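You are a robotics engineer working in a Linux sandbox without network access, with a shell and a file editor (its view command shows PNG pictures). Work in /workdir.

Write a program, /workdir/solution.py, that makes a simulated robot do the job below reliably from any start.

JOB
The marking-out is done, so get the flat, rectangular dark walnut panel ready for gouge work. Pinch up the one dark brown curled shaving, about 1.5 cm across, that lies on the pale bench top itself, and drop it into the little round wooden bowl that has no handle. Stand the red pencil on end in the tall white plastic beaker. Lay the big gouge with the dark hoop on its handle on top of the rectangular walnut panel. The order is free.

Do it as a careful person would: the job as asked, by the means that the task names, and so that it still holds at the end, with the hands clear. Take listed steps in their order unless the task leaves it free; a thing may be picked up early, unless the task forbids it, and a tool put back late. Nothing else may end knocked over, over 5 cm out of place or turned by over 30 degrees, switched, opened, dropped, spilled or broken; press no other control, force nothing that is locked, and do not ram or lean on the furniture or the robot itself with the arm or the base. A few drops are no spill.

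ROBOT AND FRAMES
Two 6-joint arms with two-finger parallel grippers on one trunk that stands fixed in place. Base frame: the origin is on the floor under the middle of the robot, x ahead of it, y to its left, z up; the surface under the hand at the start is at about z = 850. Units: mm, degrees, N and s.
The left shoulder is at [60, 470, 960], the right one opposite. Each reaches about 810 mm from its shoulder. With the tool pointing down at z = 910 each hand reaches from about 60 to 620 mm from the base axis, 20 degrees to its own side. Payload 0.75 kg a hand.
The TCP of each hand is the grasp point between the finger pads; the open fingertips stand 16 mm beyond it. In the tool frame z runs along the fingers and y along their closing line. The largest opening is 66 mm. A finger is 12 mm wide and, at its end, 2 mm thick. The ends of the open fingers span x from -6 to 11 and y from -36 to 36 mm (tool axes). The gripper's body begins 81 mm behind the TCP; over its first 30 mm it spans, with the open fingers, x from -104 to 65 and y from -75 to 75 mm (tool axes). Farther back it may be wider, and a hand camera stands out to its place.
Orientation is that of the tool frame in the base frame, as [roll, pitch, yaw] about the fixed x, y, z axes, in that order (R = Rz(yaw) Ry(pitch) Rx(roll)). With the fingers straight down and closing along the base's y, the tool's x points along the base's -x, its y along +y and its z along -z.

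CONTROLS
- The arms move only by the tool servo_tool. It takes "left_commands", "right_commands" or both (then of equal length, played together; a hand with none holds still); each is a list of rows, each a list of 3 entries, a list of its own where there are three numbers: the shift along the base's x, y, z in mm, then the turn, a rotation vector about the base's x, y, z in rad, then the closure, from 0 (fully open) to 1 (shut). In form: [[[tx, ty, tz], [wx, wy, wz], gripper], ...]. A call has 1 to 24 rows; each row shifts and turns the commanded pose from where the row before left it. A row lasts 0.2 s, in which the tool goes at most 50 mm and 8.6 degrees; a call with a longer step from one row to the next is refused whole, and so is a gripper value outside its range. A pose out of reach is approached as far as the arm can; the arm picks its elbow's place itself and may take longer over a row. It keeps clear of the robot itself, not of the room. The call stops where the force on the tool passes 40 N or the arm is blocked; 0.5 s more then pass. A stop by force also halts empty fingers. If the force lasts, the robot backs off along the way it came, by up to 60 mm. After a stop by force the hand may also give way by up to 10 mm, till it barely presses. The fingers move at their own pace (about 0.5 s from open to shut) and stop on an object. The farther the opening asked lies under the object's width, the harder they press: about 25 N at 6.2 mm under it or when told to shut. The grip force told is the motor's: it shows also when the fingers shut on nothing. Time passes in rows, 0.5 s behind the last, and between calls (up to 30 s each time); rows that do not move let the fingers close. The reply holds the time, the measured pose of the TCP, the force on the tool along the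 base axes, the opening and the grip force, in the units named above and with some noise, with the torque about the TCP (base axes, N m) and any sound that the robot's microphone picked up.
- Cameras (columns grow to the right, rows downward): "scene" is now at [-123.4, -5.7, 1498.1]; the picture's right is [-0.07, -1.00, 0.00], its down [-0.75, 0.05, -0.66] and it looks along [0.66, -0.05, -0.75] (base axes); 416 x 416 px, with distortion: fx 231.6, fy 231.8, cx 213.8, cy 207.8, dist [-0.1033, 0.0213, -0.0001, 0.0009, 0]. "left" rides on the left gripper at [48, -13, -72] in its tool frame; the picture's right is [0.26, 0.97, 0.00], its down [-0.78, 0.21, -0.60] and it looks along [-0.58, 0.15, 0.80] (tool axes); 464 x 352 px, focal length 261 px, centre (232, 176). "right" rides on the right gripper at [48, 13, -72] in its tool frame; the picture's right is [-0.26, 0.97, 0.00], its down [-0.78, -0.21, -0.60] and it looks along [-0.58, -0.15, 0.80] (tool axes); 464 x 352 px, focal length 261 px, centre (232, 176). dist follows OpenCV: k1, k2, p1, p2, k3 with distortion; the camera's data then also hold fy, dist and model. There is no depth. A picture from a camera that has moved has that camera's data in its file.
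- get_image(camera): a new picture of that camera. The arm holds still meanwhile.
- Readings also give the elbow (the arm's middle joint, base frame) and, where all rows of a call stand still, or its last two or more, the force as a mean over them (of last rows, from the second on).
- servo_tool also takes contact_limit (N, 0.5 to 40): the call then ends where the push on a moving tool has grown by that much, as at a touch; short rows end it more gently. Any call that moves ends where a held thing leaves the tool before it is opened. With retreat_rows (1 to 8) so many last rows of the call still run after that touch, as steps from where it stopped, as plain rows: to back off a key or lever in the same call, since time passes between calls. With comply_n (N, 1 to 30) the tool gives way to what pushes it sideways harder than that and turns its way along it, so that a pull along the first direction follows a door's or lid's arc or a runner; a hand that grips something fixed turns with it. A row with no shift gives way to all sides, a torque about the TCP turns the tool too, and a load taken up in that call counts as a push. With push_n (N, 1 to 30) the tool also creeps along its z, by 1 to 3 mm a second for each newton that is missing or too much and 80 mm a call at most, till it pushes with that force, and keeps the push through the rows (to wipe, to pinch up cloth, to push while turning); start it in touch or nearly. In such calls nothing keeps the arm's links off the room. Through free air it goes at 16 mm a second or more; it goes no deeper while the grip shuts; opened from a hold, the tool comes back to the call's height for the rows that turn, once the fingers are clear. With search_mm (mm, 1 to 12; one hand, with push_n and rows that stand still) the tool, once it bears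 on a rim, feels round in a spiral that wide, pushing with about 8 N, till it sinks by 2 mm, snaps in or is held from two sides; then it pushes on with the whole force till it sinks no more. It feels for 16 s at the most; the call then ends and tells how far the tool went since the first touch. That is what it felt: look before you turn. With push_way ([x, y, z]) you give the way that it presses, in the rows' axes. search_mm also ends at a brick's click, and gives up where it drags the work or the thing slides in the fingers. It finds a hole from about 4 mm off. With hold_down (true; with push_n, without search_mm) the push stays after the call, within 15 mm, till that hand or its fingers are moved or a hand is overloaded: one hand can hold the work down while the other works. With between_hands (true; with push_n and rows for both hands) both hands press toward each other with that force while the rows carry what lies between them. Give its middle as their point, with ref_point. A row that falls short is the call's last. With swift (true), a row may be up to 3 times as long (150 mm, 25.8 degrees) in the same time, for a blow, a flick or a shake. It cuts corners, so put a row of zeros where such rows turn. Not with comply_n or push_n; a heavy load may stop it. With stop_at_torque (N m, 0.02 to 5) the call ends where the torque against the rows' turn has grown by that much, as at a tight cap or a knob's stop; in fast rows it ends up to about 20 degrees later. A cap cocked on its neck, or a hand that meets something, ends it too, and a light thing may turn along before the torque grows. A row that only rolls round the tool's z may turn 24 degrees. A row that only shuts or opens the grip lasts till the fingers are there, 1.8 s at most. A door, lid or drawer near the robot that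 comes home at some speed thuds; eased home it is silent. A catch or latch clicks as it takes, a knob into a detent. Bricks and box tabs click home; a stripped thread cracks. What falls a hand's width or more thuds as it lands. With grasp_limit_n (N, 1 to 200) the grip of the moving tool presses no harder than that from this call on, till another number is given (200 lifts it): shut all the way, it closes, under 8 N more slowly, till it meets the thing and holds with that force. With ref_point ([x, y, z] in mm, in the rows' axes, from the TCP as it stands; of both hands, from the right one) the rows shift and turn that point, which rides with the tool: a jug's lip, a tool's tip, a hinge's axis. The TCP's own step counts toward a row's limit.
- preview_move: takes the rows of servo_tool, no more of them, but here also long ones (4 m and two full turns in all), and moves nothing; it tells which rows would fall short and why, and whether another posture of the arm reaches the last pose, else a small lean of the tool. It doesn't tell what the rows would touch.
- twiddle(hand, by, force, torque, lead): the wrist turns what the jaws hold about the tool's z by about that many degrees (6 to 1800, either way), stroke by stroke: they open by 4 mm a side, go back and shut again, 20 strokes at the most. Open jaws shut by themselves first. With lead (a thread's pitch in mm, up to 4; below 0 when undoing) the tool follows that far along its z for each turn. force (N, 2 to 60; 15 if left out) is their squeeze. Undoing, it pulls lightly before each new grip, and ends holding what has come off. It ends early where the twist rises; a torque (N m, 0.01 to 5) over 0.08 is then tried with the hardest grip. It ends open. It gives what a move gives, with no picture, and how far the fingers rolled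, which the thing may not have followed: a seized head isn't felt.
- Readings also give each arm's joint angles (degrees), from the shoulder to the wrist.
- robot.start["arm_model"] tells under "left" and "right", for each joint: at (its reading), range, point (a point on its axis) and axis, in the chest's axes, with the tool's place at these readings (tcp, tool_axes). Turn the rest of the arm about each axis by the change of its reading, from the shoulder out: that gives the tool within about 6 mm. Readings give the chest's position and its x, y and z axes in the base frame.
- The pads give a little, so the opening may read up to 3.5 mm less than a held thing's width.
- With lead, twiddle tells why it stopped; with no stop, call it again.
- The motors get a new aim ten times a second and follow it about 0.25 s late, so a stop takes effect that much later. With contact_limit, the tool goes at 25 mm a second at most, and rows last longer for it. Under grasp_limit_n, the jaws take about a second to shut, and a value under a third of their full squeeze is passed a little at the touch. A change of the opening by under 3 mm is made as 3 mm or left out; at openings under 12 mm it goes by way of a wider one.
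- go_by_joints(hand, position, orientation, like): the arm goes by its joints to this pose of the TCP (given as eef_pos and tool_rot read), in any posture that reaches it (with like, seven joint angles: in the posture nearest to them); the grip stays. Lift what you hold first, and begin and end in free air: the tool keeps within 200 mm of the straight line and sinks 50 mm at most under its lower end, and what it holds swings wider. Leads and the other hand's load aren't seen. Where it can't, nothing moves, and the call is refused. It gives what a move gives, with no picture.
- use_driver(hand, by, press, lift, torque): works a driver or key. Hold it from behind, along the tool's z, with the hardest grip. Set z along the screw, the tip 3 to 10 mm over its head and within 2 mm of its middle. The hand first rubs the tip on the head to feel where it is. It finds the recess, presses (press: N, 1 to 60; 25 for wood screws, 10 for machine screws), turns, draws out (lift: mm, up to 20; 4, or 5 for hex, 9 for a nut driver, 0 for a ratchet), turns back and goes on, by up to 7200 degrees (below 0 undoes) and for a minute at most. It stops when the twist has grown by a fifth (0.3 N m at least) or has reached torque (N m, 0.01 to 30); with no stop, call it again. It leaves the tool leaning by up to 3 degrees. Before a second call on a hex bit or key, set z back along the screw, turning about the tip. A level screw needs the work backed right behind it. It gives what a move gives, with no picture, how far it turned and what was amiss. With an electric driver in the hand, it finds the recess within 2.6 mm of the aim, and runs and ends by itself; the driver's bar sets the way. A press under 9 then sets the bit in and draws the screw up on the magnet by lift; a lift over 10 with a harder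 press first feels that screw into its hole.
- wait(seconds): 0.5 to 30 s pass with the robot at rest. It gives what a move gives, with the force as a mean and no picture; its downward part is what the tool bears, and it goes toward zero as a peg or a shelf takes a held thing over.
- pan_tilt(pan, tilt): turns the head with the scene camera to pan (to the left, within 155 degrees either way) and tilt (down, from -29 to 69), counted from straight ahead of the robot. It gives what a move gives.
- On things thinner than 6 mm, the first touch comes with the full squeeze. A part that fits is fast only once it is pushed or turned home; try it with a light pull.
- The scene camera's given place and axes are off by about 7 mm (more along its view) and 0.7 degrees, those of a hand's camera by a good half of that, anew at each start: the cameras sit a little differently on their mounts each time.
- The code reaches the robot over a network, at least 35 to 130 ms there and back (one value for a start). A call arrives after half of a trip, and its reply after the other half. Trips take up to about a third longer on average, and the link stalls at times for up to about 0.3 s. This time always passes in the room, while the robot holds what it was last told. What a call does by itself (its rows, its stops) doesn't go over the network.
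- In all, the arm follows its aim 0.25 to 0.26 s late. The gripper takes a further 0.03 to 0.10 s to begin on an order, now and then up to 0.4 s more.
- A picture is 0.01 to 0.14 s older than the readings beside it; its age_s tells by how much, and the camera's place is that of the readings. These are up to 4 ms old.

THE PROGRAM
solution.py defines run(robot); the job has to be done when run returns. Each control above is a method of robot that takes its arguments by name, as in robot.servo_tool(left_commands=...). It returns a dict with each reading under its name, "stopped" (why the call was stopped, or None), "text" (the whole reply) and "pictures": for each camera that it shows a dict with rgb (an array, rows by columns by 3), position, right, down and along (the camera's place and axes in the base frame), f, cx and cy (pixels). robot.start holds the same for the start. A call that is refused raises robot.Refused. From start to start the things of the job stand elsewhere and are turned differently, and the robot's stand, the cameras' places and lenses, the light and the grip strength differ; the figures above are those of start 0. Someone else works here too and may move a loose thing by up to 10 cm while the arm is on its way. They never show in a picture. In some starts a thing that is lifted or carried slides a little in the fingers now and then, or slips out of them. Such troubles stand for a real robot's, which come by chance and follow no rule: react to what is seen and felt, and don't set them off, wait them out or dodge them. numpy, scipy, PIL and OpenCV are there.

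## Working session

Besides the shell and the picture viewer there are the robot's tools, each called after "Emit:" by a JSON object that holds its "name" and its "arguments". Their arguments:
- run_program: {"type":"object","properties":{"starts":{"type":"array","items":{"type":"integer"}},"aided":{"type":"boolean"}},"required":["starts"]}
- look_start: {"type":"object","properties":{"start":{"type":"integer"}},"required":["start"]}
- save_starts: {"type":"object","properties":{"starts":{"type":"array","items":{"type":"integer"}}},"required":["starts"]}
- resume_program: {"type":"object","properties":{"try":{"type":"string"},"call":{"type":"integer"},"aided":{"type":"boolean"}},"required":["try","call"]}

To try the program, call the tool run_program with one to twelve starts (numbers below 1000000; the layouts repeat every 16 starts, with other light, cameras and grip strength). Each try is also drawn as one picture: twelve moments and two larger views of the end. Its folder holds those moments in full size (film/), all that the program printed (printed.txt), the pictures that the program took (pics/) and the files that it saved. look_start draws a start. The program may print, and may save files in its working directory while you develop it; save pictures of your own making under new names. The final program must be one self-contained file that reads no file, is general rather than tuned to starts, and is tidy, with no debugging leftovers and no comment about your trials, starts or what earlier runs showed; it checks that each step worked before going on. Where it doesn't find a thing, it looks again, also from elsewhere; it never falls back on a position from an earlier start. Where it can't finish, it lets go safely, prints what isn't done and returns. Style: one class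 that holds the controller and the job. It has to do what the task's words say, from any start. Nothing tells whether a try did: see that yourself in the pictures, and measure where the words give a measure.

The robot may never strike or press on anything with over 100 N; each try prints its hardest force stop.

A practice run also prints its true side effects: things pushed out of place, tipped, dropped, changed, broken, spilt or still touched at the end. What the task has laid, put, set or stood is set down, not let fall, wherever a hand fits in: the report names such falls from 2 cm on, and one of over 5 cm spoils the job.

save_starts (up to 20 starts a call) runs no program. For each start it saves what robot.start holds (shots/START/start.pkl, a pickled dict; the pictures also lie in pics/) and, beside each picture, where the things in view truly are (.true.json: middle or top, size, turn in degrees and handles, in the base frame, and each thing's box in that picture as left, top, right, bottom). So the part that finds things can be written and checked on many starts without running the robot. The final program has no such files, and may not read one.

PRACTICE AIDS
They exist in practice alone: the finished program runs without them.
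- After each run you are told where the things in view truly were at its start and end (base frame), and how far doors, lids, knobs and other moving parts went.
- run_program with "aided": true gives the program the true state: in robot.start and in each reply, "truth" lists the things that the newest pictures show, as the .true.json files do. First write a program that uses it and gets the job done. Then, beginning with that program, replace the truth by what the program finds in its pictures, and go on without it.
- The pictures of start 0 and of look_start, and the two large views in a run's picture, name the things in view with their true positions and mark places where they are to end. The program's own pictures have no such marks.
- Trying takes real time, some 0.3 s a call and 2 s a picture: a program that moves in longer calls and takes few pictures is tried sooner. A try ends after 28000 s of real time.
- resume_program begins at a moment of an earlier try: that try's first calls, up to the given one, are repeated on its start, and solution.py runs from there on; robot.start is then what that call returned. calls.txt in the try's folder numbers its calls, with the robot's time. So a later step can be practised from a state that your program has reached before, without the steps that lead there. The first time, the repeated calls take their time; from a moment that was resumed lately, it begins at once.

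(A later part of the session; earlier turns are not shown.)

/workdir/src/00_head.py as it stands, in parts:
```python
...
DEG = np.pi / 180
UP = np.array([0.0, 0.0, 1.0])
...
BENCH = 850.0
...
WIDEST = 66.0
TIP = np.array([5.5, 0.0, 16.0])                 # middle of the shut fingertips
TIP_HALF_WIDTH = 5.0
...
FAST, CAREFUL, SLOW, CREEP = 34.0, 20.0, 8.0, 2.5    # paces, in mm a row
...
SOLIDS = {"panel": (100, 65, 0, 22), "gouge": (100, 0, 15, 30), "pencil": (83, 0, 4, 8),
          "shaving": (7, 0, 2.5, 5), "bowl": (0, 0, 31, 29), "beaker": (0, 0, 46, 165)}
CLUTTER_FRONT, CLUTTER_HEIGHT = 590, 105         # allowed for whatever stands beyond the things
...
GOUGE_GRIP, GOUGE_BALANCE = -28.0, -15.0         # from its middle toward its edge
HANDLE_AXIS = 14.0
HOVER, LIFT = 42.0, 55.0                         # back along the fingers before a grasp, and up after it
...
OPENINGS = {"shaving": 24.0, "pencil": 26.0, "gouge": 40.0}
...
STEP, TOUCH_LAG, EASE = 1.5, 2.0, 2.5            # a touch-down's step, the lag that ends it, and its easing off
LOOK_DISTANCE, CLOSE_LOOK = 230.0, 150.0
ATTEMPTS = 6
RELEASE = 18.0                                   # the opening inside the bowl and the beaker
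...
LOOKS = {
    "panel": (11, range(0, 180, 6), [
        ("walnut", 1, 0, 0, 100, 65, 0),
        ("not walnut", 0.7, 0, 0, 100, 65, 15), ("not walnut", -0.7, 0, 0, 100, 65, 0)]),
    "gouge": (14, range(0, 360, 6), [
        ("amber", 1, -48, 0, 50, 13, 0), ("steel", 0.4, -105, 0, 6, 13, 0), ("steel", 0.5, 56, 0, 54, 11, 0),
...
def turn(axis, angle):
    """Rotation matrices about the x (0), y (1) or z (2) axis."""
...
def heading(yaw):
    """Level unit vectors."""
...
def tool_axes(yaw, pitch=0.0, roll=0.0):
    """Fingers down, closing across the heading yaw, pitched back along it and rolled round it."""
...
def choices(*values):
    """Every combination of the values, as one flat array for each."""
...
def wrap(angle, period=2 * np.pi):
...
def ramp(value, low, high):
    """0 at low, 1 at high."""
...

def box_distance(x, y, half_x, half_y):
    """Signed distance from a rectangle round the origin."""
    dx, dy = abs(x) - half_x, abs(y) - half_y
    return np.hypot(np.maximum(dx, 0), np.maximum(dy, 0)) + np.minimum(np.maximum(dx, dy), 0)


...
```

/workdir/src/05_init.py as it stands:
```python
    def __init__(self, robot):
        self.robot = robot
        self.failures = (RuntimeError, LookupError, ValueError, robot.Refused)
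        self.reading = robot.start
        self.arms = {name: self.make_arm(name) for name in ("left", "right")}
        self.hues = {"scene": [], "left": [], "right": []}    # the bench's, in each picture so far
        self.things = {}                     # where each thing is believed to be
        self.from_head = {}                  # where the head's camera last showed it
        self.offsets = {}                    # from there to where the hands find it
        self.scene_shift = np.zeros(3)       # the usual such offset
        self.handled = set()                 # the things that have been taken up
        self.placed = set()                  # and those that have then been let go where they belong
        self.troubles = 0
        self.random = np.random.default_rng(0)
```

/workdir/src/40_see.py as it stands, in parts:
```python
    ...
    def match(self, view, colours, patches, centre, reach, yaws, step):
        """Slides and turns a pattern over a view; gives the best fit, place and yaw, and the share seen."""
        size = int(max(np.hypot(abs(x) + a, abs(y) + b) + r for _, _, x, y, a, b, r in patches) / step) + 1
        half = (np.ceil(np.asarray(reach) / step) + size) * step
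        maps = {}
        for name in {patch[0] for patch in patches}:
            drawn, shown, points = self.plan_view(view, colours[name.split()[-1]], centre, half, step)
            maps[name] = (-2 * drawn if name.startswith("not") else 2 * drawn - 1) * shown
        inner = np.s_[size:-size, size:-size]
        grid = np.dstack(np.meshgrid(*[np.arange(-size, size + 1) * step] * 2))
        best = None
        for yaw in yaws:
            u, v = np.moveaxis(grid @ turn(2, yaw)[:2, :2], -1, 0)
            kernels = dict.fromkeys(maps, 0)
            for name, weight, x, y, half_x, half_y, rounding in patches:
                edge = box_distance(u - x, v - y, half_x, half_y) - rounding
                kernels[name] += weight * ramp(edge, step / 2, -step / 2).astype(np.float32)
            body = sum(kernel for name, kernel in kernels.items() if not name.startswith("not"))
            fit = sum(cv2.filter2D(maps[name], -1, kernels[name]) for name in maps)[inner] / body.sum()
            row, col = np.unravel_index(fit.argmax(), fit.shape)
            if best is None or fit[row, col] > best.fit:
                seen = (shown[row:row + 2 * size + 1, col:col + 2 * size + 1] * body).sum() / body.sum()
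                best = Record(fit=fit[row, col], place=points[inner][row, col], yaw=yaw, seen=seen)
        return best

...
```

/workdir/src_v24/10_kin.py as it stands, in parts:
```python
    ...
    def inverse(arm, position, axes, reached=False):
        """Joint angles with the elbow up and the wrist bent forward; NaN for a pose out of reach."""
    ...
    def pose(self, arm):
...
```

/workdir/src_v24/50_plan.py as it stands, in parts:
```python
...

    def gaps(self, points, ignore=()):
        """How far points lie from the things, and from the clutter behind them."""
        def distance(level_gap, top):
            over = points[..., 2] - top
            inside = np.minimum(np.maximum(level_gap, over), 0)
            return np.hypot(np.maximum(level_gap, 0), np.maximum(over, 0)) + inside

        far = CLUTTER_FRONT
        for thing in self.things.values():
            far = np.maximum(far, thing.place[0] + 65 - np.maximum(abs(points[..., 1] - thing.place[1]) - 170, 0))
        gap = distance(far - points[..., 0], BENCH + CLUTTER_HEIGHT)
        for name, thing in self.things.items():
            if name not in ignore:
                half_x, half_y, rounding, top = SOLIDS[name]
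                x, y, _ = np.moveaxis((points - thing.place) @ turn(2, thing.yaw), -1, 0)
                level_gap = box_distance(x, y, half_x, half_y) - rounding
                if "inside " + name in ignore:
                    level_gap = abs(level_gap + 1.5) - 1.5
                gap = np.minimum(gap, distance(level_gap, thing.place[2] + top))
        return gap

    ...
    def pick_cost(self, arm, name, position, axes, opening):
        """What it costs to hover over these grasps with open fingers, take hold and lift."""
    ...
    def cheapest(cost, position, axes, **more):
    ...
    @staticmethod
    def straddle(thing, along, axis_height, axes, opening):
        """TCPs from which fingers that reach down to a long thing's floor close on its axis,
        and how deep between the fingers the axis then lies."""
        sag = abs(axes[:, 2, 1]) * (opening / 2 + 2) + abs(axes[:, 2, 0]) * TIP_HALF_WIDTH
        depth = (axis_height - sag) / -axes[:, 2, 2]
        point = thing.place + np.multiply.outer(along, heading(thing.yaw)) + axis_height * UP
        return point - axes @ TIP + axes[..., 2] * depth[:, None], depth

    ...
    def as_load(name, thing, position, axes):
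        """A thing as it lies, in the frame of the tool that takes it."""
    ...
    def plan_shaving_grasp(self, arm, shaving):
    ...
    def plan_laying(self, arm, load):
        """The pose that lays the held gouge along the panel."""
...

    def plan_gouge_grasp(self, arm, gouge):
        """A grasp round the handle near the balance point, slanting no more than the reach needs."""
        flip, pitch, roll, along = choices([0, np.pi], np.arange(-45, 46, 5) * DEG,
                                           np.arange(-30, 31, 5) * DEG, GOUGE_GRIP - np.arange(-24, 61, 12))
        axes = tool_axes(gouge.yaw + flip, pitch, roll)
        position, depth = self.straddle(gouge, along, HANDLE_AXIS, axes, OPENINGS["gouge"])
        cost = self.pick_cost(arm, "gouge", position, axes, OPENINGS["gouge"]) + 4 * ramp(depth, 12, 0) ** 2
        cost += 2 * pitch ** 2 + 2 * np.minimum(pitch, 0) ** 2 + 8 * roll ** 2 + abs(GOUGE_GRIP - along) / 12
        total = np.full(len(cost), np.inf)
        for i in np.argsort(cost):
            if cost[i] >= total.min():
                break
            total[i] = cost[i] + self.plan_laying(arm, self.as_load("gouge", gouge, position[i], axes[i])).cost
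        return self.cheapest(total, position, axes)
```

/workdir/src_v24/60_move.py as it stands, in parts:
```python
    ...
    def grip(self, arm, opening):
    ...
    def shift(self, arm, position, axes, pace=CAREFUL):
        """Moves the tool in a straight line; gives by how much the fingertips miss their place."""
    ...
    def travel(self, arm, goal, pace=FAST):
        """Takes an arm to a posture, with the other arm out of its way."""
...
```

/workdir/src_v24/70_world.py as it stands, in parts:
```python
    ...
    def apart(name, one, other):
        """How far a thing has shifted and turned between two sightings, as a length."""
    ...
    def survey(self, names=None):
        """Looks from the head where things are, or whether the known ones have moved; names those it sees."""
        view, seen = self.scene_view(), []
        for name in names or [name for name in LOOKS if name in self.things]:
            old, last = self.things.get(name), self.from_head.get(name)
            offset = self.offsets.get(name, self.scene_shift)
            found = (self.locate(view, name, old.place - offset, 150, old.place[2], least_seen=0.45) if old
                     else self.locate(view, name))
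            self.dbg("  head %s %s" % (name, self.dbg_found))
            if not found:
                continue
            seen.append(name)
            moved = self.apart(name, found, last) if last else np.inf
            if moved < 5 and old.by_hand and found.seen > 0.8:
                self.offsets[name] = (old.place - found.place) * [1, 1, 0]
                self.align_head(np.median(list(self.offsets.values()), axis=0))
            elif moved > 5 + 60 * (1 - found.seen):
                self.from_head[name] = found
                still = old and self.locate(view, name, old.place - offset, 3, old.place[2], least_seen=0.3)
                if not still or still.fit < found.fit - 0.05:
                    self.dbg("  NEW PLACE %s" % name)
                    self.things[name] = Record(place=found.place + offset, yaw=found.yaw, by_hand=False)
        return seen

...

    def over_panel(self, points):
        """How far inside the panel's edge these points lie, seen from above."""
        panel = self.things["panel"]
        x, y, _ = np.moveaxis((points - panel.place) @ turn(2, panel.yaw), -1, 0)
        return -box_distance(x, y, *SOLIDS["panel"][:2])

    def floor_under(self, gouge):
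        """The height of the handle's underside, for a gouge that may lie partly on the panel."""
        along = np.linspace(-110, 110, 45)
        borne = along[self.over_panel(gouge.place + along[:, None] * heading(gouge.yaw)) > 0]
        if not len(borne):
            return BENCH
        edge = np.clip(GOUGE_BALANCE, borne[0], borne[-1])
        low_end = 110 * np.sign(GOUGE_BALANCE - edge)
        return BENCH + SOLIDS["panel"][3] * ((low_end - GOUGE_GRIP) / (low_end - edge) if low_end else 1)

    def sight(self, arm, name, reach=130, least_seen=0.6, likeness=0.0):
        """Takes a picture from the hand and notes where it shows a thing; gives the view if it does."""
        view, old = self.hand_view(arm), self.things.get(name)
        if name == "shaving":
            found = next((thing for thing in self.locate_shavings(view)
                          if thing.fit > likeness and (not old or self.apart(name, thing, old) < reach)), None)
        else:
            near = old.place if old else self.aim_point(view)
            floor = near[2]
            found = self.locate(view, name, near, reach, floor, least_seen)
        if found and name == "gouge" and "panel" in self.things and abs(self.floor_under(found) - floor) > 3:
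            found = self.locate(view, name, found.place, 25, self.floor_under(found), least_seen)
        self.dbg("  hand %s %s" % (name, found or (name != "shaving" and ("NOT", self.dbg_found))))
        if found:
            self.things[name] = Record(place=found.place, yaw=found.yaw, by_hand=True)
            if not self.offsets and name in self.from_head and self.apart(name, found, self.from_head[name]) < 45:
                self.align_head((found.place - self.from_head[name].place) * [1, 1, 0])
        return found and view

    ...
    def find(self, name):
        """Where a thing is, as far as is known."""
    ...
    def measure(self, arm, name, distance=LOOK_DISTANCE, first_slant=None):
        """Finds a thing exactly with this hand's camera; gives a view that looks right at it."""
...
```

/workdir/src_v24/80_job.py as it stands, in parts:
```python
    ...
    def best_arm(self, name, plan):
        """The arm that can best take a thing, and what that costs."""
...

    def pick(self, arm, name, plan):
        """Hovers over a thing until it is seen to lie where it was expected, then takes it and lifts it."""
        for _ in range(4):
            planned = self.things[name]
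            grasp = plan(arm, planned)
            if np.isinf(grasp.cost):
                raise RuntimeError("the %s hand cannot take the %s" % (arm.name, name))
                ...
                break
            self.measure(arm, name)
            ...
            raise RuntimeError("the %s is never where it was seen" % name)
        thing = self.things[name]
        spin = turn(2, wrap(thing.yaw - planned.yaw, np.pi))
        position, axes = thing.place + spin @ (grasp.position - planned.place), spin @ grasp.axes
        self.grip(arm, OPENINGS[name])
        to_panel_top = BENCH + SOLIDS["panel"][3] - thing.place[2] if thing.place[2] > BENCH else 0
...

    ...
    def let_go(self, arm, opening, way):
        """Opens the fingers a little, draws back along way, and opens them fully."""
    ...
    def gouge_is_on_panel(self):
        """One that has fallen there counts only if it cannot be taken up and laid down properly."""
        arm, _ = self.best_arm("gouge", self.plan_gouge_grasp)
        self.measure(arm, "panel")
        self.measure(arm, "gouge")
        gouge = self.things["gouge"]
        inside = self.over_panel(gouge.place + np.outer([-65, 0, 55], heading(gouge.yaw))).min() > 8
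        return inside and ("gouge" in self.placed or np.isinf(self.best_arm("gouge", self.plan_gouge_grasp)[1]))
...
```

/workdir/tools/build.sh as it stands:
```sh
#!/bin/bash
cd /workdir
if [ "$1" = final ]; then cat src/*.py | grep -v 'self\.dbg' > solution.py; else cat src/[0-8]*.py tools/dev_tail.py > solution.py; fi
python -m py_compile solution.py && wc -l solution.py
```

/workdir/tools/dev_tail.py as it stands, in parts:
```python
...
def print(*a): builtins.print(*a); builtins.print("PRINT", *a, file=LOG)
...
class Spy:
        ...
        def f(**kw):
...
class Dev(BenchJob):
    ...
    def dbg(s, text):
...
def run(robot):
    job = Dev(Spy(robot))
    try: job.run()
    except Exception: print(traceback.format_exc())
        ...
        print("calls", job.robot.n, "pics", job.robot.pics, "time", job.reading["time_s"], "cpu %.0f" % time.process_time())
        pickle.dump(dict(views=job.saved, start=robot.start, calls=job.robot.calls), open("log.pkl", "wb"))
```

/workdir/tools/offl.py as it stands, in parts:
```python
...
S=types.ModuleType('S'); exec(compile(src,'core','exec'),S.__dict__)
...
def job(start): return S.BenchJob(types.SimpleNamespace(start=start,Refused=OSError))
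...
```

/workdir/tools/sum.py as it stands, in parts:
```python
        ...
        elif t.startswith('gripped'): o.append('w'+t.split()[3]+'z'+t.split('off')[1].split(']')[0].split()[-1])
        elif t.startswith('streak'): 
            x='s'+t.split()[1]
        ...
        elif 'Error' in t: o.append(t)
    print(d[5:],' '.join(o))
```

```bash
cd /workdir && python - <<'EOF'
def sub(p,a,b,n=1):
    s=open(p).read(); assert s.count(a)>=1,(p,a); 
    if n==1: assert s.count(a)==1,(p,a,s.count(a))
    open(p,'w').write(s.replace(a,b))
P='src/50_plan.py'
sub(P,'''    def gaps(self, points, ignore=()):
''','''    def level_gap(self, name, points):
        """How far points lie outside a thing's outline, seen from above."""
        thing, (half_x, half_y, rounding, _) = self.things[name], SOLIDS[name]
        x, y, _ = np.moveaxis((points - thing.place) @ turn(2, thing.yaw), -1, 0)
        return box_distance(x, y, half_x, half_y) - rounding

    def gap_between(self, name, other, shift=np.zeros(3)):
        """How far a thing lies from another one, or would if that were shifted."""
        thing, (half_x, half_y, rounding, _) = self.things[name], SOLIDS[name]
        body = np.column_stack(choices(np.linspace(-half_x, half_x, 21), np.linspace(-half_y, half_y, 13), [0]))
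        points = thing.place + body @ turn(2, -thing.yaw) - shift[..., None, :]
        return self.level_gap(other, points).min(axis=-1) - rounding

    def gaps(self, points, ignore=()):
''')
sub(P,'''                half_x, half_y, rounding, top = SOLIDS[name]
                x, y, _ = np.moveaxis((points - thing.place) @ turn(2, thing.yaw), -1, 0)
                level_gap = box_distance(x, y, half_x, half_y) - rounding
                if "inside " + name in ignore:
                    level_gap = abs(level_gap + 1.5) - 1.5
                gap = np.minimum(gap, distance(level_gap, thing.place[2] + top))
''','''                aside = self.level_gap(name, points)
                if "inside " + name in ignore:
                    aside = abs(aside + 1.5) - 1.5
                gap = np.minimum(gap, distance(aside, thing.place[2] + SOLIDS[name][3]))
''')
sub(P,'''        def distance(level_gap, top):
            over = points[..., 2] - top
            inside = np.minimum(np.maximum(level_gap, over), 0)
            return np.hypot(np.maximum(level_gap, 0), np.maximum(over, 0)) + inside
''','''        def distance(aside, top):
            return box_distance(aside + 1e3, points[..., 2], 1e3, top)
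''')
sub(P,'''    def straddle(thing, along, axis_height, axes, opening):
        """TCPs from which fingers that reach down to a long thing's floor close on its axis,
        and how deep between the fingers the axis then lies."""
        sag = abs(axes[:, 2, 1]) * (opening / 2 + 2) + abs(axes[:, 2, 0]) * TIP_HALF_WIDTH
        depth = (axis_height - sag) / -axes[:, 2, 2]
''','''    def straddle(thing, along, axis_height, axes, opening, raised=0):
        """TCPs from which fingers that reach down to a long thing's floor, or are raised over it,
        close on its axis, and how deep between the fingers the axis then lies."""
        sag = abs(axes[:, 2, 1]) * (opening / 2 + 2) + abs(axes[:, 2, 0]) * TIP_HALF_WIDTH
        depth = (axis_height - sag - raised) / -axes[:, 2, 2]
''')
s=open(P).read(); i=s.index('    def plan_gouge_grasp(')
s=s[:i]+'''    def plan_gouge_grasp(self, arm, gouge):
        """A grasp round the handle near the balance point, slanting no more than the reach needs.
        Where the handle lies against the panel, the fingers go only as deep as that lets them."""
        flip, pitch, roll, along = choices([0, np.pi], np.arange(-45, 46, 5) * DEG,
                                           np.arange(-30, 31, 5) * DEG, GOUGE_GRIP - np.arange(-24, 61, 12))
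        axes = tool_axes(gouge.yaw + flip, pitch, roll)
        slant = 2 * pitch ** 2 + 2 * np.minimum(pitch, 0) ** 2 + 8 * roll ** 2 + abs(GOUGE_GRIP - along) / 12
        total = np.full(len(axes), np.inf)
        for raised in range(0, 22, 7):
            position, depth = self.straddle(gouge, along, HANDLE_AXIS, axes, OPENINGS["gouge"], raised)
            cost = self.pick_cost(arm, "gouge", position, axes, OPENINGS["gouge"]) + slant
            cost += np.where(depth > -7.5, 10 * ramp(depth, 12, -7) ** 2, np.inf)
            for i in np.argsort(cost):
                if cost[i] >= total.min():
                    break
                load = self.as_load("gouge", gouge, position[i], axes[i])
                total[i] = cost[i] + self.plan_laying(arm, load).cost
            if np.isfinite(total).any():
                break
        return self.cheapest(total, position, axes)

    def plan_nudge(self, arm, name, blocker):
        """The pose from which the fingertips push the blocker away from a thing, and their way."""
        other, (half_x, half_y, rounding, _) = self.things[blocker], SOLIDS[blocker]
        angle, flip, lean = choices(np.arange(0, 360, 15 if rounding else 90) * DEG, [1, -1],
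                                    np.array([0, 10, 20, 30]) * DEG)
        way = heading(other.yaw + angle)
        behind = abs(np.cos(angle)) * half_x + abs(np.sin(angle)) * half_y + rounding + TIP_HALF_WIDTH + RUN_UP
        axes = tool_axes(other.yaw + angle + np.pi * (flip < 0), -flip * lean)
        position = other.place - behind[:, None] * way + NUDGE_HEIGHT * UP - axes @ TIP
        cost = (self.cost(arm, position, axes, RELEASE, 0) + self.cost(arm, position + LIFT * UP, axes, WIDEST, 4)
                + self.cost(arm, position + (RUN_UP + NUDGE) * way, axes, RELEASE, 0, ignore=(blocker,)))
        gain = self.gap_between(name, blocker, NUDGE * way) - self.gap_between(name, blocker)
        room = np.min([self.gap_between(each, blocker, NUDGE * way) for each in self.things
                       if each != blocker and self.things[each].place[2] == BENCH], axis=0)
        cost += 3 * abs(lean - 20 * DEG) + ramp(other.place[0] + NUDGE * way[:, 0], 540, 620) * 6 - gain / 3
        return self.cheapest(np.where((gain > NUDGE / 2) & (room > 3), cost, np.inf), position, axes, way=way)

'''
open(P,'w').write(s)
sub('src/00_head.py','''LOOK_DISTANCE, CLOSE_LOOK''','''CRAMPED = 9.0                                    # a grasp's cost from which room is made for it
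NUDGE, NUDGE_HEIGHT, RUN_UP = 30.0, 14.0, 9.0    # a push that makes room, its height, and the way before it
LOOK_DISTANCE, CLOSE_LOOK''')
sub('src/05_init.py','''        self.troubles = 0
''','''        self.nudged = set()                  # pushed aside once, and no more
        self.troubles = 0
''')
W='src/70_world.py'
s=open(W).read(); i=s.index('    def over_panel('); k=s.index('    def floor_under(')
open(W,'w').write(s[:i]+s[k:])
sub(W,'''self.over_panel(gouge.place + along[:, None] * heading(gouge.yaw)) > 0]''','''self.level_gap("panel", gouge.place + along[:, None] * heading(gouge.yaw)) < 0]''')
sub(W,'by_hand=True','by_hand=arm.name')
sub(W,'by_hand=False','by_hand=None')
J='src/80_job.py'
sub(J,'by_hand=True','by_hand=arm.name',2)
sub(J,'''self.over_panel(gouge.place + np.outer([-65, 0, 55], heading(gouge.yaw))).min() > 8''','''self.level_gap("panel", gouge.place + np.outer([-65, 0, 55], heading(gouge.yaw))).max() < -8''')
sub(J,'''        arm, _ = self.best_arm("gouge", self.plan_gouge_grasp)
        self.measure(arm, "panel")
''','''        self.find("panel")
        arm, _ = self.best_arm("gouge", self.plan_gouge_grasp)
        self.measure(arm, "panel")
''')
s=open(J).read(); i=s.index('    def pick(self'); k=s.index('        thing = self.things[name]\n        spin')
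s=s[:i]+'''    def neighbours(self, name):
        """The other things that lie close to a thing, the closest first."""
        gaps = {other: self.gap_between(name, other) for other in LOOKS if other != name and other in self.things}
        return sorted((other for other in gaps if gaps[other] < 25), key=gaps.get)

    def make_room(self, arm, name):
        """Nudges the panel or the bowl away from a thing that it hems in; tells whether it did."""
        for blocker in self.neighbours(name) if self.things[name].place[2] == BENCH else []:
            if blocker not in ("panel", "bowl") or blocker in self.nudged:
                continue
            push = self.plan_nudge(arm, name, blocker)
            if np.isinf(push.cost):
                continue
            self.dbg("  nudge %s %s" % (blocker, push))
            self.travel(arm, self.inverse(arm, push.position + LIFT * UP, push.axes))
            self.grip(arm, RELEASE)
            self.shift(arm, push.position, push.axes, SLOW)
            self.nudged.add(blocker)
            self.shift(arm, push.position + (RUN_UP + NUDGE) * push.way, push.axes, CREEP)
            self.things[blocker].place = self.things[blocker].place + NUDGE * push.way
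            self.shift(arm, push.position + NUDGE * push.way, push.axes, SLOW)
            self.let_go(arm, RELEASE, LIFT * UP)
            self.measure(arm, blocker)
            self.measure(arm, name)
            return True
        return False

    def hover(self, arm, name, plan):
        """Goes over a thing until it and its neighbours are seen to lie as expected; gives the grasp's pose."""
        for _ in range(5):
            for other in self.neighbours(name):
                if self.things[other].by_hand != arm.name:
                    self.measure(arm, other)
            planned = dict(self.things)
            grasp = plan(arm, planned[name])
            self.dbg("  grasp cost %.1f near %s" % (grasp.cost, self.neighbours(name)))
            if grasp.cost > CRAMPED and self.make_room(arm, name):
                continue
            if np.isinf(grasp.cost):
                raise RuntimeError("the %s hand cannot take the %s" % (arm.name, name))
            self.travel(arm, self.inverse(arm, grasp.position - HOVER * grasp.axes[:, 2], grasp.axes))
            self.survey([other for other in LOOKS if other != name and other in self.things])
            if not self.sight(arm, name, 20, least_seen=0.25) or self.apart(name, self.things[name], planned[name]) > 14:
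                self.measure(arm, name)
            elif all(self.things[other] is planned[other] for other in planned if other != name):
                spin = turn(2, wrap(self.things[name].yaw - planned[name].yaw, np.pi))
                return self.things[name].place + spin @ (grasp.position - planned[name].place), spin @ grasp.axes
        raise RuntimeError("the %s is never where it was seen" % name)

    def pick(self, arm, name, plan):
        """Takes a thing and lifts it."""
        position, axes = self.hover(arm, name, plan)
'''+s[k:]
open(J,'w').write(s)
sub(J,'''        spin = turn(2, wrap(thing.yaw - planned.yaw, np.pi))
        position, axes = thing.place + spin @ (grasp.position - planned.place), spin @ grasp.axes
''','')
EOF
cat > tools/t_cramp.py <<'EOF'
import sys; sys.path.insert(0,'tools')
from offl import *
R=S.Record; D=S.DEG
st=pickle.load(open('shots/0/start.pkl','rb')); j=job(st); a=j.arms['left']
print(S.tool_axes(0,20*D)[:,2])
for blocker in ('bowl','panel'):
  for bearing in (180,90,-90,0):
    for rel in (0,45,70,90):
        o=[]
        for gap in (6,9,12,15,18,22,26,32):
            b=R(place=np.array([520,350,850.]) if blocker=='bowl' else np.array([380,200,850.]),yaw=0.0); r=31 if blocker=='bowl' else (100 if bearing%180==0 else 65)
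            sh=R(place=b.place+S.heading(bearing*D)*(r+gap),yaw=(bearing+rel)*D); j.things={blocker:b,'shaving':sh}
            g=j.plan_shaving_grasp(a,sh); sk=S.wrap(np.arctan2(g.axes[1,1],g.axes[0,1])-np.pi/2-sh.yaw,np.pi)/D
            o.append('%5.1f(%3.0f)'%(g.cost,sk))
        j.things['shaving'].place=b.place+S.heading(bearing*D)*(r+8); n=j.plan_nudge(a,'shaving',blocker)
        print(blocker,bearing,rel,*o,'nudge %.1f'%n.cost,n.way,n.axes[:,2].round(2))
EOF
python tools/t_cramp.py
```

```text
[-0.3  0.  -0.9]
bowl 180 0   inf(-90)   3.9(  0)   3.2(  0)   2.6(  0)   2.1(  0)   1.6(  0)   1.1(  0)   0.5(  0) nudge -7.1 [1. 0. 0.] [ 0.3  0.  -0.9]
bowl 180 45   inf(-90)   7.8(-45)   7.1(-45)   6.4(-30)   5.7(-30)   4.9(-30)   4.2(  0)   2.4(  0) nudge -7.0 [ 0.9 -0.5  0. ] [ 0.3 -0.2 -0.9]
bowl 180 70   inf(-90)  12.4(-75)   9.1(-60)   8.4(-60)   7.8(-60)   6.9(  0)   3.7(  0)   2.4(  0) nudge -7.1 [ 0.9 -0.5  0. ] [ 0.3 -0.2 -0.9]
bowl 180 90   inf(-90)  11.8(-90)  11.1(-90)  10.4(-75)   9.7(-75)   8.3( 15)   4.6( 15)   3.1(  0) nudge -7.1 [1. 0. 0.] [ 0.3  0.  -0.9]
bowl 90 0   inf(-90)   inf(-90)   7.7( 15)   7.2( 15)   7.1( 15)   6.9( 30)   6.1( 30)   5.8( 30) nudge -7.4 [ 0.5 -0.9  0. ] [ 0.2 -0.3 -0.9]
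bowl 90 45   inf(-90)   inf(-90)   9.0(-30)   7.5(-15)   6.5(-15)   5.4(  0)   4.1(  0)   2.8(  0) nudge -7.3 [ 0.3 -1.   0. ] [ 0.1 -0.3 -0.9]
bowl 90 70   inf(-90)   inf(-90)   inf(-90)   9.4(-45)   8.7(-45)   6.6(  0)   4.4(  0)   3.2(  0) nudge -7.5 [ 0.3 -1.   0. ] [ 0.1 -0.3 -0.9]
bowl 90 90   inf(-90)   inf(-90)  12.9(-75)  11.4(-60)  10.4(-60)   8.1(-15)   5.1( 15)   4.1(  0) nudge -7.7 [ 0.3 -1.   0. ] [ 0.1 -0.3 -0.9]
bowl -90 0   inf(-90)   inf(-90)   7.8(-15)   7.1(-15)   7.0(-15)   6.8(-30)   6.1(-30)   5.7(-30) nudge -7.4 [0.5 0.9 0. ] [ 0.2  0.3 -0.9]
bowl -90 45   inf(-90)   inf(-90)  11.7(-60)  11.0(-60)  11.0(-60)  10.7(-75)   5.9(-15)   3.1(  0) nudge -8.0 [0.3 1.  0. ] [ 0.1  0.3 -0.9]
bowl -90 70   inf(-90)   inf(-90)   inf(-90)  12.9(-90)  12.3( 75)   9.5( 30)   7.0( 30)   5.1(-15) nudge -8.0 [0.3 1.  0. ] [ 0.1  0.3 -0.9]
bowl -90 90   inf(-90)   inf(-90)  13.0( 75)  11.5( 60)  10.2( 60)   8.1( 15)   5.9( 15)   3.9(  0) nudge -7.7 [0.3 1.  0. ] [ 0.1  0.3 -0.9]
bowl 0 0   inf(-90)   inf(-90)   4.2(  0)   3.5(  0)   3.0(  0)   2.4(  0)   2.4(  0)   2.4(  0) nudge -7.1 [-1.  0.  0.] [ 0.  0. -1.]
bowl 0 45   inf(-90)   inf(-90)   8.1(-45)   7.5(-45)   6.9(-45)   6.3(-45)   4.9(-15)   3.4(  0) nudge -7.0 [-1.  0.  0.] [ 0.  0. -1.]
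bowl 0 70   inf(-90)   inf(-90)   inf(-90)  10.7(-75)   9.6(-60)   8.7(-60)   7.0(-30)   5.7(-30) nudge -6.9 [-1.   0.3  0. ] [ 0.  0. -1.]
bowl 0 90   inf(-90)   inf(-90)  12.0(-90)  11.4(-90)  10.8(-90)  10.3(-90)   8.8(-60)   7.3(-30) nudge -7.0 [-1.  0.  0.] [ 0.  0. -1.]
panel 180 0   inf(-90)   inf(-90)   4.6(  0)   3.6(  0)   2.8(  0)   2.0(  0)   1.4(  0)   0.7(  0) nudge -7.8 [1. 0. 0.] [ 0.3  0.  -0.9]
panel 180 45   inf(-90)   inf(-90)   8.5(-45)   7.5(-45)   6.8(-45)   4.9(  0)   3.6(  0)   2.2(  0) nudge -7.8 [1. 0. 0.] [ 0.3  0.  -0.9]
panel 180 70   inf(-90)   inf(-90)  12.5(-75)   9.9(-60)   8.9(-45)   6.4(-15)   3.4(  0)   2.2(  0) nudge -7.8 [1. 0. 0.] [ 0.3  0.  -0.9]
panel 180 90   inf(-90)   inf(-90)  12.4(-90)  11.4(-90)  10.7(-90)   7.3( 30)   4.4( 15)   2.6(  0) nudge -7.8 [1. 0. 0.] [ 0.3  0.  -0.9]
panel 90 0   inf(-90)   inf(-90)   4.6(  0)   3.5(  0)   2.8(  0)   2.0(  0)   1.3(  0)   0.8(  0) nudge -7.8 [-0. -1.  0.] [-0.  -0.3 -0.9]
panel 90 45   inf(-90)   inf(-90)   8.5(-45)   7.4(-45)   6.7(-45)   4.4(  0)   3.1(  0)   1.8(  0) nudge -7.8 [-0. -1.  0.] [-0.  -0.3 -0.9]
panel 90 70   inf(-90)   inf(-90)  12.5(-75)   9.9(-60)   8.7(-45)   5.9(-15)   2.8(  0)   1.6(  0) nudge -7.8 [-0. -1.  0.] [-0.  -0.3 -0.9]
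panel 90 90   inf(-90)   inf(-90)  12.4(-90)  11.4(-90)  10.7(-90)   7.2(-30)   4.4(-15)   2.6(  0) nudge -7.8 [-0. -1.  0.] [-0.  -0.3 -0.9]
panel -90 0   inf(-90)   inf(-90)   4.2(  0)   3.1(  0)   2.4(  0)   1.6(  0)   0.9(  0)   0.4(  0) nudge -7.8 [0. 1. 0.] [ 0.   0.3 -0.9]
panel -90 45   inf(-90)   inf(-90)   8.1(-45)   7.0(-45)   6.3(-45)   5.4(-15)   4.1(  0)   2.4(  0) nudge -7.8 [0. 1. 0.] [ 0.   0.3 -0.9]
panel -90 70   inf(-90)   inf(-90)  12.3(-75)   9.5(-60)   8.7(-60)   7.0( -0)   3.5( -0)   2.3( -0) nudge -7.8 [0. 1. 0.] [ 0.   0.3 -0.9]
panel -90 90   inf(-90)   inf(-90)  12.0(-90)  11.0(-90)  10.2(-90)   7.6( 30)   4.6( 15)   2.7(  0) nudge -7.8 [0. 1. 0.] [ 0.   0.3 -0.9]
panel 0 0   inf(-90)   inf(-90)   inf(-90)   4.7(  0)   3.8(  0)   2.8(  0)   2.1(  0)   1.6(  0) nudge -7.3 [-1.  0.  0.] [-0.2  0.  -1. ]
panel 0 45   inf(-90)   inf(-90)   inf(-90)   8.6(-45)   7.4(-30)   5.1(  0)   3.6(  0)   2.3(  0) nudge -7.3 [-1.  0.  0.] [-0.2  0.  -1. ]
panel 0 70   inf(-90)   inf(-90)   inf(-90)  10.4(-60)   9.1(-45)   6.6(-15)   3.2(  0)   2.9(  0) nudge -7.3 [-1.  0.  0.] [-0.2  0.  -1. ]
panel 0 90   inf(-90)   inf(-90)   inf(-90)  12.5(-90)  11.3(-75)   8.0(-30)   4.8(-15)   4.6(-15) nudge -7.3 [-1.  0.  0.] [-0.2  0.  -1. ]
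```

```bash
cd /workdir && python - <<'EOF'
def sub(p,a,b):
    s=open(p).read(); assert s.count(a)==1,(p,a,s.count(a)); open(p,'w').write(s.replace(a,b))
sub('src/00_head.py','CRAMPED = 9.0 ','CRAMPED = 8.3 ')
sub('src/80_job.py','gaps[other] < 25','gaps[other] < 28')
sub('src/00_head.py','''def box_distance(x, y, half_x, half_y):
    """Signed distance from a rectangle round the origin."""
    dx, dy = abs(x) - half_x, abs(y) - half_y
    return np.hypot(np.maximum(dx, 0), np.maximum(dy, 0)) + np.minimum(np.maximum(dx, dy), 0)
''','''def corner_distance(one, other):
    """Signed distance from a square corner, given those from its two sides."""
    return np.hypot(np.maximum(one, 0), np.maximum(other, 0)) + np.minimum(np.maximum(one, other), 0)
''')
sub('src/40_see.py','box_distance(u - x, v - y, half_x, half_y)','corner_distance(abs(u - x) - half_x, abs(v - y) - half_y)')
P='src/50_plan.py'
sub(P,'box_distance(x, y, half_x, half_y) - rounding','corner_distance(abs(x) - half_x, abs(y) - half_y) - rounding')
sub(P,'''        def distance(aside, top):
            return box_distance(aside + 1e3, points[..., 2], 1e3, top)

''','')
sub(P,'distance(far - points[..., 0], BENCH + CLUTTER_HEIGHT)','corner_distance(far - points[..., 0], points[..., 2] - BENCH - CLUTTER_HEIGHT)')
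sub(P,'distance(aside, thing.place[2] + SOLIDS[name][3])','corner_distance(aside, points[..., 2] - thing.place[2] - SOLIDS[name][3])')
s=open('tools/sum.py').read()
s=s.replace("""        elif t.startswith('streak'): ""","""        elif t.startswith('nudge'): o.append('NUDGE-'+t.split()[1]+'@'+p)
        elif t.startswith('grasp cost'): o.append('c'+t.split()[2]+''.join(x[:2] for x in re.findall(r"'(\\w+)'",t)))
        elif t.startswith('streak'): """)
s=s.replace("print(d[5:],' '.join(o))","print(d[5:],' '.join(o)[:700])")
open('tools/sum.py','w').write(s)
EOF
grep -n box_distance src/*; tools/build.sh
```

```text
1471 solution.py
```

Emit:
{"name": "run_program", "arguments": {"starts": [208,214,215,49,13,68]}}

```text
start 208: the program ran to its end; ended at 358 s after 199 calls; force stops 0; side effects: none; picture: runs/026_start208/film.png
truly, at the start (base frame, mm): small wooden bowl middle [542.0, 341.0, 864.0], turned -75.0 degrees; pencil middle [285.0, -53.0, 854.0], turned 75.0 degrees; white plastic beaker middle [315.0, -223.0, 933.0], turned -51.0 degrees; hooped carving gouge middle [522.0, 42.0, 863.0], turned -76.0 degrees; walnut panel middle [320.0, 197.0, 861.0], turned -144.0 degrees
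truly, at the end (base frame, mm): curled shaving middle [540.0, 338.0, 858.0], turned 166.0 degrees; small wooden bowl middle [542.0, 341.0, 864.0], turned -75.0 degrees; white plastic beaker middle [315.0, -223.0, 933.0], turned -51.0 degrees; hooped carving gouge middle [319.0, 199.0, 885.0], turned -143.0 degrees; walnut panel middle [320.0, 197.0, 861.0], turned -144.0 degrees; drill plug middle [650.0, 470.0, 905.0], turned 0.0 degrees
truly, parts that move: sliding clamp jaw slides from -88 (shut) to 85 (open) mm: -0.5 at the start, -0.5 to -0.5 on the way, -0.5 at the end; vice handle turns from 0 (shut) to 6300 (open) degrees: 3734 at the start, 3734 to 3734 on the way, 3734 at the end; vice jaw slides from 0 (shut) to 70 (open) mm: 41.5 at the start, 41.5 to 41.5 on the way, 41.5 at the end; clamp release lever turns from 0 (shut) to 18 (open) degrees: -0 at the start, -0 to -0 on the way, -0 at the end; clamp trigger turns from 0 (shut) to 18 (open) degrees: -0 at the start, -0 to -0 on the way, -0 at the end
All done.
calls 199 pics 39 time 357.9 cpu 40

start 214: the program ran to its end; ended at 303 s after 161 calls; force stops 0; side effects: none; picture: runs/026_start214/film.png
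truly, at the start (base frame, mm): small wooden bowl middle [548.0, 301.0, 864.0], turned -74.0 degrees; pencil middle [264.0, -25.0, 854.0], turned 84.0 degrees; white plastic beaker middle [439.0, -146.0, 933.0], turned 153.0 degrees; hooped carving gouge middle [569.0, 65.0, 863.0], turned 98.0 degrees; walnut panel middle [422.0, 97.0, 861.0], turned 66.0 degrees
truly, at the end (base frame, mm): curled shaving middle [547.0, 300.0, 858.0], turned 158.0 degrees; small wooden bowl middle [548.0, 301.0, 864.0], turned -74.0 degrees; white plastic beaker middle [439.0, -146.0, 933.0], turned 153.0 degrees; hooped carving gouge middle [406.0, 35.0, 886.0], turned 63.0 degrees; walnut panel middle [404.0, 34.0, 861.0], turned 65.0 degrees
truly, parts that move: sliding clamp jaw slides from -88 (shut) to 85 (open) mm: -0.5 at the start, -0.5 to -0.5 on the way, -0.5 at the end; vice handle turns from 0 (shut) to 6300 (open) degrees: 3734 at the start, 3734 to 3734 on the way, 3734 at the end; vice jaw slides from 0 (shut) to 70 (open) mm: 41.5 at the start, 41.5 to 41.5 on the way, 41.5 at the end; clamp release lever turns from 0 (shut) to 18 (open) degrees: -0 at the start, -0 to -0 on the way, -0 at the end; clamp trigger turns from 0 (shut) to 18 (open) degrees: -0 at the start, -0 to -0 on the way, -0 at the end
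All done.
calls 161 pics 37 time 302.6 cpu 37

start 215: the program ran to its end; ended at 286 s after 156 calls; force stops 0; side effects: none; picture: runs/026_start215/film.png
truly, at the start (base frame, mm): small wooden bowl middle [588.0, 324.0, 864.0], turned -31.0 degrees; pencil middle [331.0, 138.0, 854.0], turned -98.0 degrees; white plastic beaker middle [394.0, -136.0, 933.0], turned 20.0 degrees; hooped carving gouge middle [589.0, 133.0, 863.0], turned 75.0 degrees; walnut panel middle [431.0, 105.0, 861.0], turned 88.0 degrees
truly, at the end (base frame, mm): small wooden bowl middle [588.0, 324.0, 864.0], turned -31.0 degrees; white plastic beaker middle [394.0, -136.0, 933.0], turned 20.0 degrees; hooped carving gouge middle [433.0, 109.0, 886.0], turned 78.0 degrees; walnut panel middle [431.0, 105.0, 861.0], turned 88.0 degrees
truly, parts that move: vice handle turns from 0 (shut) to 6300 (open) degrees: 3734 at the start, 3734 to 3734 on the way, 3734 at the end; vice jaw slides from 0 (shut) to 70 (open) mm: 41.5 at the start, 41.5 to 41.5 on the way, 41.5 at the end; clamp release lever turns from 0 (shut) to 18 (open) degrees: -0 at the start, -0 to -0 on the way, -0 at the end; sliding clamp jaw slides from -88 (shut) to 85 (open) mm: -0.5 at the start, -0.5 to -0.5 on the way, -0.5 at the end; clamp trigger turns from 0 (shut) to 18 (open) degrees: -0 at the start, -0 to -0 on the way, -0 at the end
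All done.
calls 156 pics 35 time 286.1 cpu 33

start 49: the program ran to its end; ended at 374 s after 207 calls; force stops 0; side effects: none; picture: runs/026_start49/film.png
truly, at the start (base frame, mm): curled shaving middle [349.0, 277.0, 853.0], turned -27.0 degrees; small wooden bowl middle [537.0, 245.0, 864.0], turned 83.0 degrees; pencil middle [274.0, -10.0, 854.0], turned 67.0 degrees; white plastic beaker middle [413.0, -287.0, 933.0], turned 175.0 degrees; hooped carving gouge middle [545.0, -45.0, 863.0], turned 88.0 degrees; walnut panel middle [421.0, -11.0, 861.0], turned -100.0 degrees; drill plug middle [650.0, 370.0, 905.0], turned 0.0 degrees
truly, at the end (base frame, mm): small wooden bowl middle [537.0, 245.0, 864.0], turned 83.0 degrees; pencil middle [428.0, -205.0, 938.0], turned 81.0 degrees; white plastic beaker middle [424.0, -225.0, 933.0], turned -176.0 degrees; hooped carving gouge middle [420.0, -13.0, 886.0], turned 79.0 degrees; walnut panel middle [421.0, -11.0, 861.0], turned -100.0 degrees
truly, parts that move: sliding clamp jaw slides from -88 (shut) to 85 (open) mm: -0.5 at the start, -0.5 to -0.5 on the way, -0.5 at the end; vice handle turns from 0 (shut) to 6300 (open) degrees: 3734 at the start, 3734 to 3734 on the way, 3734 at the end; vice jaw slides from 0 (shut) to 70 (open) mm: 41.5 at the start, 41.5 to 41.5 on the way, 41.5 at the end; clamp release lever turns from 0 (shut) to 18 (open) degrees: -0 at the start, -0 to -0 on the way, -0 at the end; clamp trigger turns from 0 (shut) to 18 (open) degrees: -0 at the start, -0 to -0 on the way, -0 at the end
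All done.
calls 207 pics 45 time 374.3 cpu 44

start 13: the program ran to its end; ended at 294 s after 161 calls; force stops 0; side effects: none; picture: runs/026_start13/film.png
truly, at the start (base frame, mm): small wooden bowl middle [501.0, 411.0, 864.0], turned 71.0 degrees; pencil middle [394.0, -63.0, 854.0], turned 179.0 degrees; white plastic beaker middle [395.0, -155.0, 933.0], turned 104.0 degrees; hooped carving gouge middle [543.0, 129.0, 863.0], turned -83.0 degrees; walnut panel middle [346.0, 200.0, 861.0], turned -168.0 degrees
truly, at the end (base frame, mm): small wooden bowl middle [501.0, 411.0, 864.0], turned 71.0 degrees; white plastic beaker middle [395.0, -155.0, 933.0], turned 104.0 degrees; hooped carving gouge middle [341.0, 199.0, 885.0], turned -167.0 degrees; walnut panel middle [346.0, 200.0, 861.0], turned -168.0 degrees; drill plug middle [650.0, 470.0, 905.0], turned 0.0 degrees
truly, parts that move: vice handle turns from 0 (shut) to 6300 (open) degrees: 3734 at the start, 3734 to 3734 on the way, 3734 at the end; vice jaw slides from 0 (shut) to 70 (open) mm: 41.5 at the start, 41.5 to 41.5 on the way, 41.5 at the end; clamp release lever turns from 0 (shut) to 18 (open) degrees: -0 at the start, -0 to -0 on the way, -0 at the end; sliding clamp jaw slides from -88 (shut) to 85 (open) mm: -0.5 at the start, -0.5 to -0.5 on the way, -0.5 at the end; clamp trigger turns from 0 (shut) to 18 (open) degrees: -0 at the start, -0 to -0 on the way, -0 at the end
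All done.
calls 161 pics 38 time 294.4 cpu 38

start 68: the program ran to its end; ended at 297 s after 159 calls; force stops 0; side effects: none; picture: runs/026_start68/film.png
truly, at the start (base frame, mm): small wooden bowl middle [548.0, 317.0, 864.0], turned 45.0 degrees; pencil middle [347.0, -69.0, 854.0], turned 3.0 degrees; white plastic beaker middle [495.0, -273.0, 933.0], turned 151.0 degrees; hooped carving gouge middle [553.0, 107.0, 863.0], turned 86.0 degrees; walnut panel middle [367.0, 134.0, 861.0], turned -1.0 degrees
truly, at the end (base frame, mm): curled shaving middle [548.0, 316.0, 858.0], turned -21.0 degrees; small wooden bowl middle [548.0, 317.0, 864.0], turned 45.0 degrees; white plastic beaker middle [495.0, -273.0, 933.0], turned 151.0 degrees; hooped carving gouge middle [375.0, 135.0, 885.0], turned 0.0 degrees; walnut panel middle [367.0, 134.0, 861.0], turned -1.0 degrees
truly, parts that move: sliding clamp jaw slides from -88 (shut) to 85 (open) mm: -0.5 at the start, -0.5 to -0.5 on the way, -0.5 at the end; vice handle turns from 0 (shut) to 6300 (open) degrees: 3734 at the start, 3734 to 3734 on the way, 3734 at the end; clamp release lever turns from 0 (shut) to 18 (open) degrees: -0 at the start, -0 to -0 on the way, -0 at the end; vice jaw slides from 0 (shut) to 70 (open) mm: 41.5 at the start, 41.5 to 41.5 on the way, 41.5 at the end; clamp trigger turns from 0 (shut) to 18 (open) degrees: -0 at the start, -0 to -0 on the way, -0 at the end
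All done.
calls 159 pics 35 time 297.2 cpu 34
```

```bash
cd /workdir && python tools/sum.py 026; sed -n 130,136p runs/024_start214/calls.txt; python - <<'EOF'
s=open('tools/dev_tail.py').read()
s=s.replace('''    job = Dev(Spy(robot))
''','''    spy = Spy(robot)
    if robot.start["time_s"] > 1:
        spy.start = pickle.loads(OLD_START)
    job = Dev(spy); job.reading = robot.start
''').replace('start=robot.start, calls','start=spy.start, calls')
open('tools/dev_tail.py','w').write(s)
EOF
cat > tools/resume.sh <<'EOF'
#!/bin/bash
# resume.sh run : dev build with that try's start embedded
cd /workdir; tools/build.sh
python - $1 <<'PY'
import pickle,sys,zlib,base64
st=pickle.load(open('runs/%s/log.pkl'%sys.argv[1],'rb'))['start']
for p in st['pictures'].values(): p['rgb']=p['rgb']*0
open('solution.py','a').write('\nimport zlib,base64\nOLD_START=zlib.decompress(base64.b64decode(%r))\n'%base64.b64encode(zlib.compress(pickle.dumps(st))))
PY
EOF
chmod +x tools/resume.sh; tools/resume.sh 024_start208; ls -la solution.py
```

```text
026_start13 |shav0 c0.3 w3.8z-0.4 |shav1 s0.85 |penc0 red0 c2.2 w6.5z1.7 held(0.99,3.5,4) |penc1 red214 |goug0 NEW-bowl@p30 c0.9 NEW-bowl@p31 c0.8 w28.0z-0.4 |goug1 <All done.> <calls 161 >
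026_start49 |shav0 c0.0 w4.0z-0.6 |shav1 s0.23 s0.35 s0.00 |penc0 red0 c0.0 w5.3z0.8 c2.2 w6.3z2.4 held(1.00,0.5,-2) |penc1 red228 |goug0 c1.5 w27.7z-1.5 |goug1 <All done.> <calls 207 >
026_start68 |shav0 c2.4pa w3.8z-0.8 |shav1 s3.53 |penc0 red0 c2.2 w6.5z-0.5 held(1.00,0.5,2) |penc1 red181 |goug0 c1.8 w27.8z0.1 |goug1 <All done.> <calls 159 >
026_start208 |shav0 c0.2 w3.8z-0.4 |shav1 s4.35 |penc0 red0 c0.1 w5.5z-0.2 c2.2 w6.5z2. held(1.00,0.5,0) |penc1 red206 |goug0 c0.8 w27.8z6.7 |goug1 <All done.> <calls 199 >
026_start214 |shav0 c1.3 NEW-panel@p10 c0.1 w3.9z0.4 |shav1 s3.21 |penc0 red0 c4.1 w6.6z2.3 held(1.00,0.5,6) |penc1 red196 |goug0 c2.1 w28.1z1.4 |goug1 <All done.> <calls 161 >
026_start215 |shav0 c0.2 w4.0z-0.2 |shav1 s3.07 |penc0 red0 c3.1 w6.2z-0. held(1.00,0.5,6) |penc1 red218 |goug0 c2.1 w27.9z1.2 |goug1 <All done.> <calls 156 >
130 258.2 s servo_tool
131 261.4 s servo_tool
132 262.6 s servo_tool
133 263.4 s go_by_joints
134 264.2 s go_by_joints
135 264.3 s get_image
136 269.4 s servo_tool
1474 solution.py
-rw-r--r-- 1 agent agent 88809 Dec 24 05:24 solution.py
```

Emit:
{"name": "resume_program", "arguments": {"try": "024_start208", "call": 33}}

```text
start 208: the program ran to its end; ended at 459 s after 216 calls; force stops 1, the hardest at 44 N; side effects: relief panel was pushed out of place; picture: runs/027_start208/film.png
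truly, at the start (base frame, mm): small wooden bowl middle [542.0, 341.0, 864.0], turned -75.0 degrees; pencil middle [285.0, -53.0, 854.0], turned 75.0 degrees; white plastic beaker middle [315.0, -223.0, 933.0], turned -51.0 degrees; hooped carving gouge middle [522.0, 42.0, 863.0], turned -76.0 degrees; walnut panel middle [320.0, 197.0, 861.0], turned -144.0 degrees
truly, at the end (base frame, mm): curled shaving middle [541.0, 340.0, 858.0], turned 164.0 degrees; small wooden bowl middle [542.0, 341.0, 864.0], turned -75.0 degrees; white plastic beaker middle [315.0, -223.0, 933.0], turned -51.0 degrees; hooped carving gouge middle [324.0, 257.0, 885.0], turned -144.0 degrees; walnut panel middle [326.0, 256.0, 861.0], turned -144.0 degrees; drill plug middle [650.0, 470.0, 905.0], turned 0.0 degrees
truly, parts that move: sliding clamp jaw slides from -88 (shut) to 85 (open) mm: -0.5 at the start, -0.5 to -0.5 on the way, -0.5 at the end; vice handle turns from 0 (shut) to 6300 (open) degrees: 3734 at the start, 3734 to 3734 on the way, 3734 at the end; vice jaw slides from 0 (shut) to 70 (open) mm: 41.5 at the start, 41.5 to 41.5 on the way, 41.5 at the end; clamp release lever turns from 0 (shut) to 18 (open) degrees: -0 at the start, -0 to -0 on the way, -0 at the end; clamp trigger turns from 0 (shut) to 18 (open) degrees: -0 at the start, -0 to -0 on the way, -0 at the end
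All done.
calls 216 pics 44 time 459.1 cpu 44
```

```bash
cd /workdir && python tools/sum.py 027; grep -v '  head\|  step' runs/027_start208/log.txt | cut -c1-200 | sed -n 6,32p
```

```text
027_start208 |shav0 cinfpa NUDGE-panel@p10 c0.5 NEW-panel@p13 c0.2 w3.8z-0.5 |shav1 s4.25 |penc0 red0 c0.1 w6.0z-0.2 c2.2 w6.5z2.2 held(1.00,0.5,0) |penc1 red191 |goug0 c0.8 w27.5z1.2 |goug1 <All done.> <calls 216 >
[4 p1 t67] == put_shaving_in_bowl 0
[12 p5 t87]   cal left target [400. 476. 850.] ties 6 errors [-0.   0.4 -0.5  2.1 -2.  -1.1 -1.5 -1.2  6.2]
[14 p6 t92]   hand bowl (fit=(0.86), place=([550., 334., 850.]), yaw=(0.0), seen=(0.98))
[17 p7 t101]   hand shaving (place=([478.6, 290.7, 850. ]), yaw=(2.46), fit=(1.0))
[19 p8 t103]   hand shaving (place=([478.3, 290.9, 850. ]), yaw=(2.46), fit=(1.0))
[22 p10 t108]   hand panel (fit=(0.80), place=([359., 272., 850.]), yaw=(0.60), seen=(0.90))
[22 p10 t108]   grasp cost inf near ['panel']
[22 p10 t108]   nudge panel (cost=(-7.81), position=([453.3, 336.6, 880.9]), axes=([[ 0.8,  0.6, -0.3],
       [ 0.5, -0.8, -0.2],
       [-0.3,  0. , -0.9]]), way=([-0.8, -0.6,  0. ]))
[26 p10 t121]   shift miss [ 1.4  0.9 -0.4]
[28 p10 t127]   shift miss [-0.3  0.2 -0.3]
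[29 p10 t128]   shift miss [4.9 2.8 2.3]
[31 p10 t133]   shift miss [ 0.4 -0.8 -0.4]
[34 p11 t139]   hand panel (fit=(0.80), place=([328.2, 251.1, 850. ]), yaw=(0.61), seen=(0.92))
[36 p12 t142]   hand shaving (place=([478.1, 291.1, 850. ]), yaw=(2.45), fit=(1.0))
[36 p12 t142]   grasp cost 0.5 near []
[39 p13 t151]   NEW PLACE panel
[40 p14 t151]   hand shaving (place=([478., 291., 850.]), yaw=(2.45), fit=(1.0))
[40 p14 t151]   grasp cost 0.2 near []
[43 p16 t155]   hand shaving (place=([477.7, 291.2, 850. ]), yaw=(2.45), fit=(1.0))
[45 p16 t161]   shift miss [ 1.8 -0.3  0.8]
[46 p16 t164]   shift miss [ 1.3 -1.5  0.5]
[53 p16 t170]   eased 0.0 F [-4.4, 2.9, 4.3] xy [0.4 2.1]
[54 p16 t172]   gripped shaving width 3.8 force 9.5 off [ 0.1  1.7 -0.5] F [4.1, -2.9, 5.4]
[55 p16 t175]   shift miss [1.1 0.7 6.1]
[57 p17 t177]   hand bowl (fit=(0.76), place=([549., 334., 850.]), yaw=(0.0), seen=(0.96))
```

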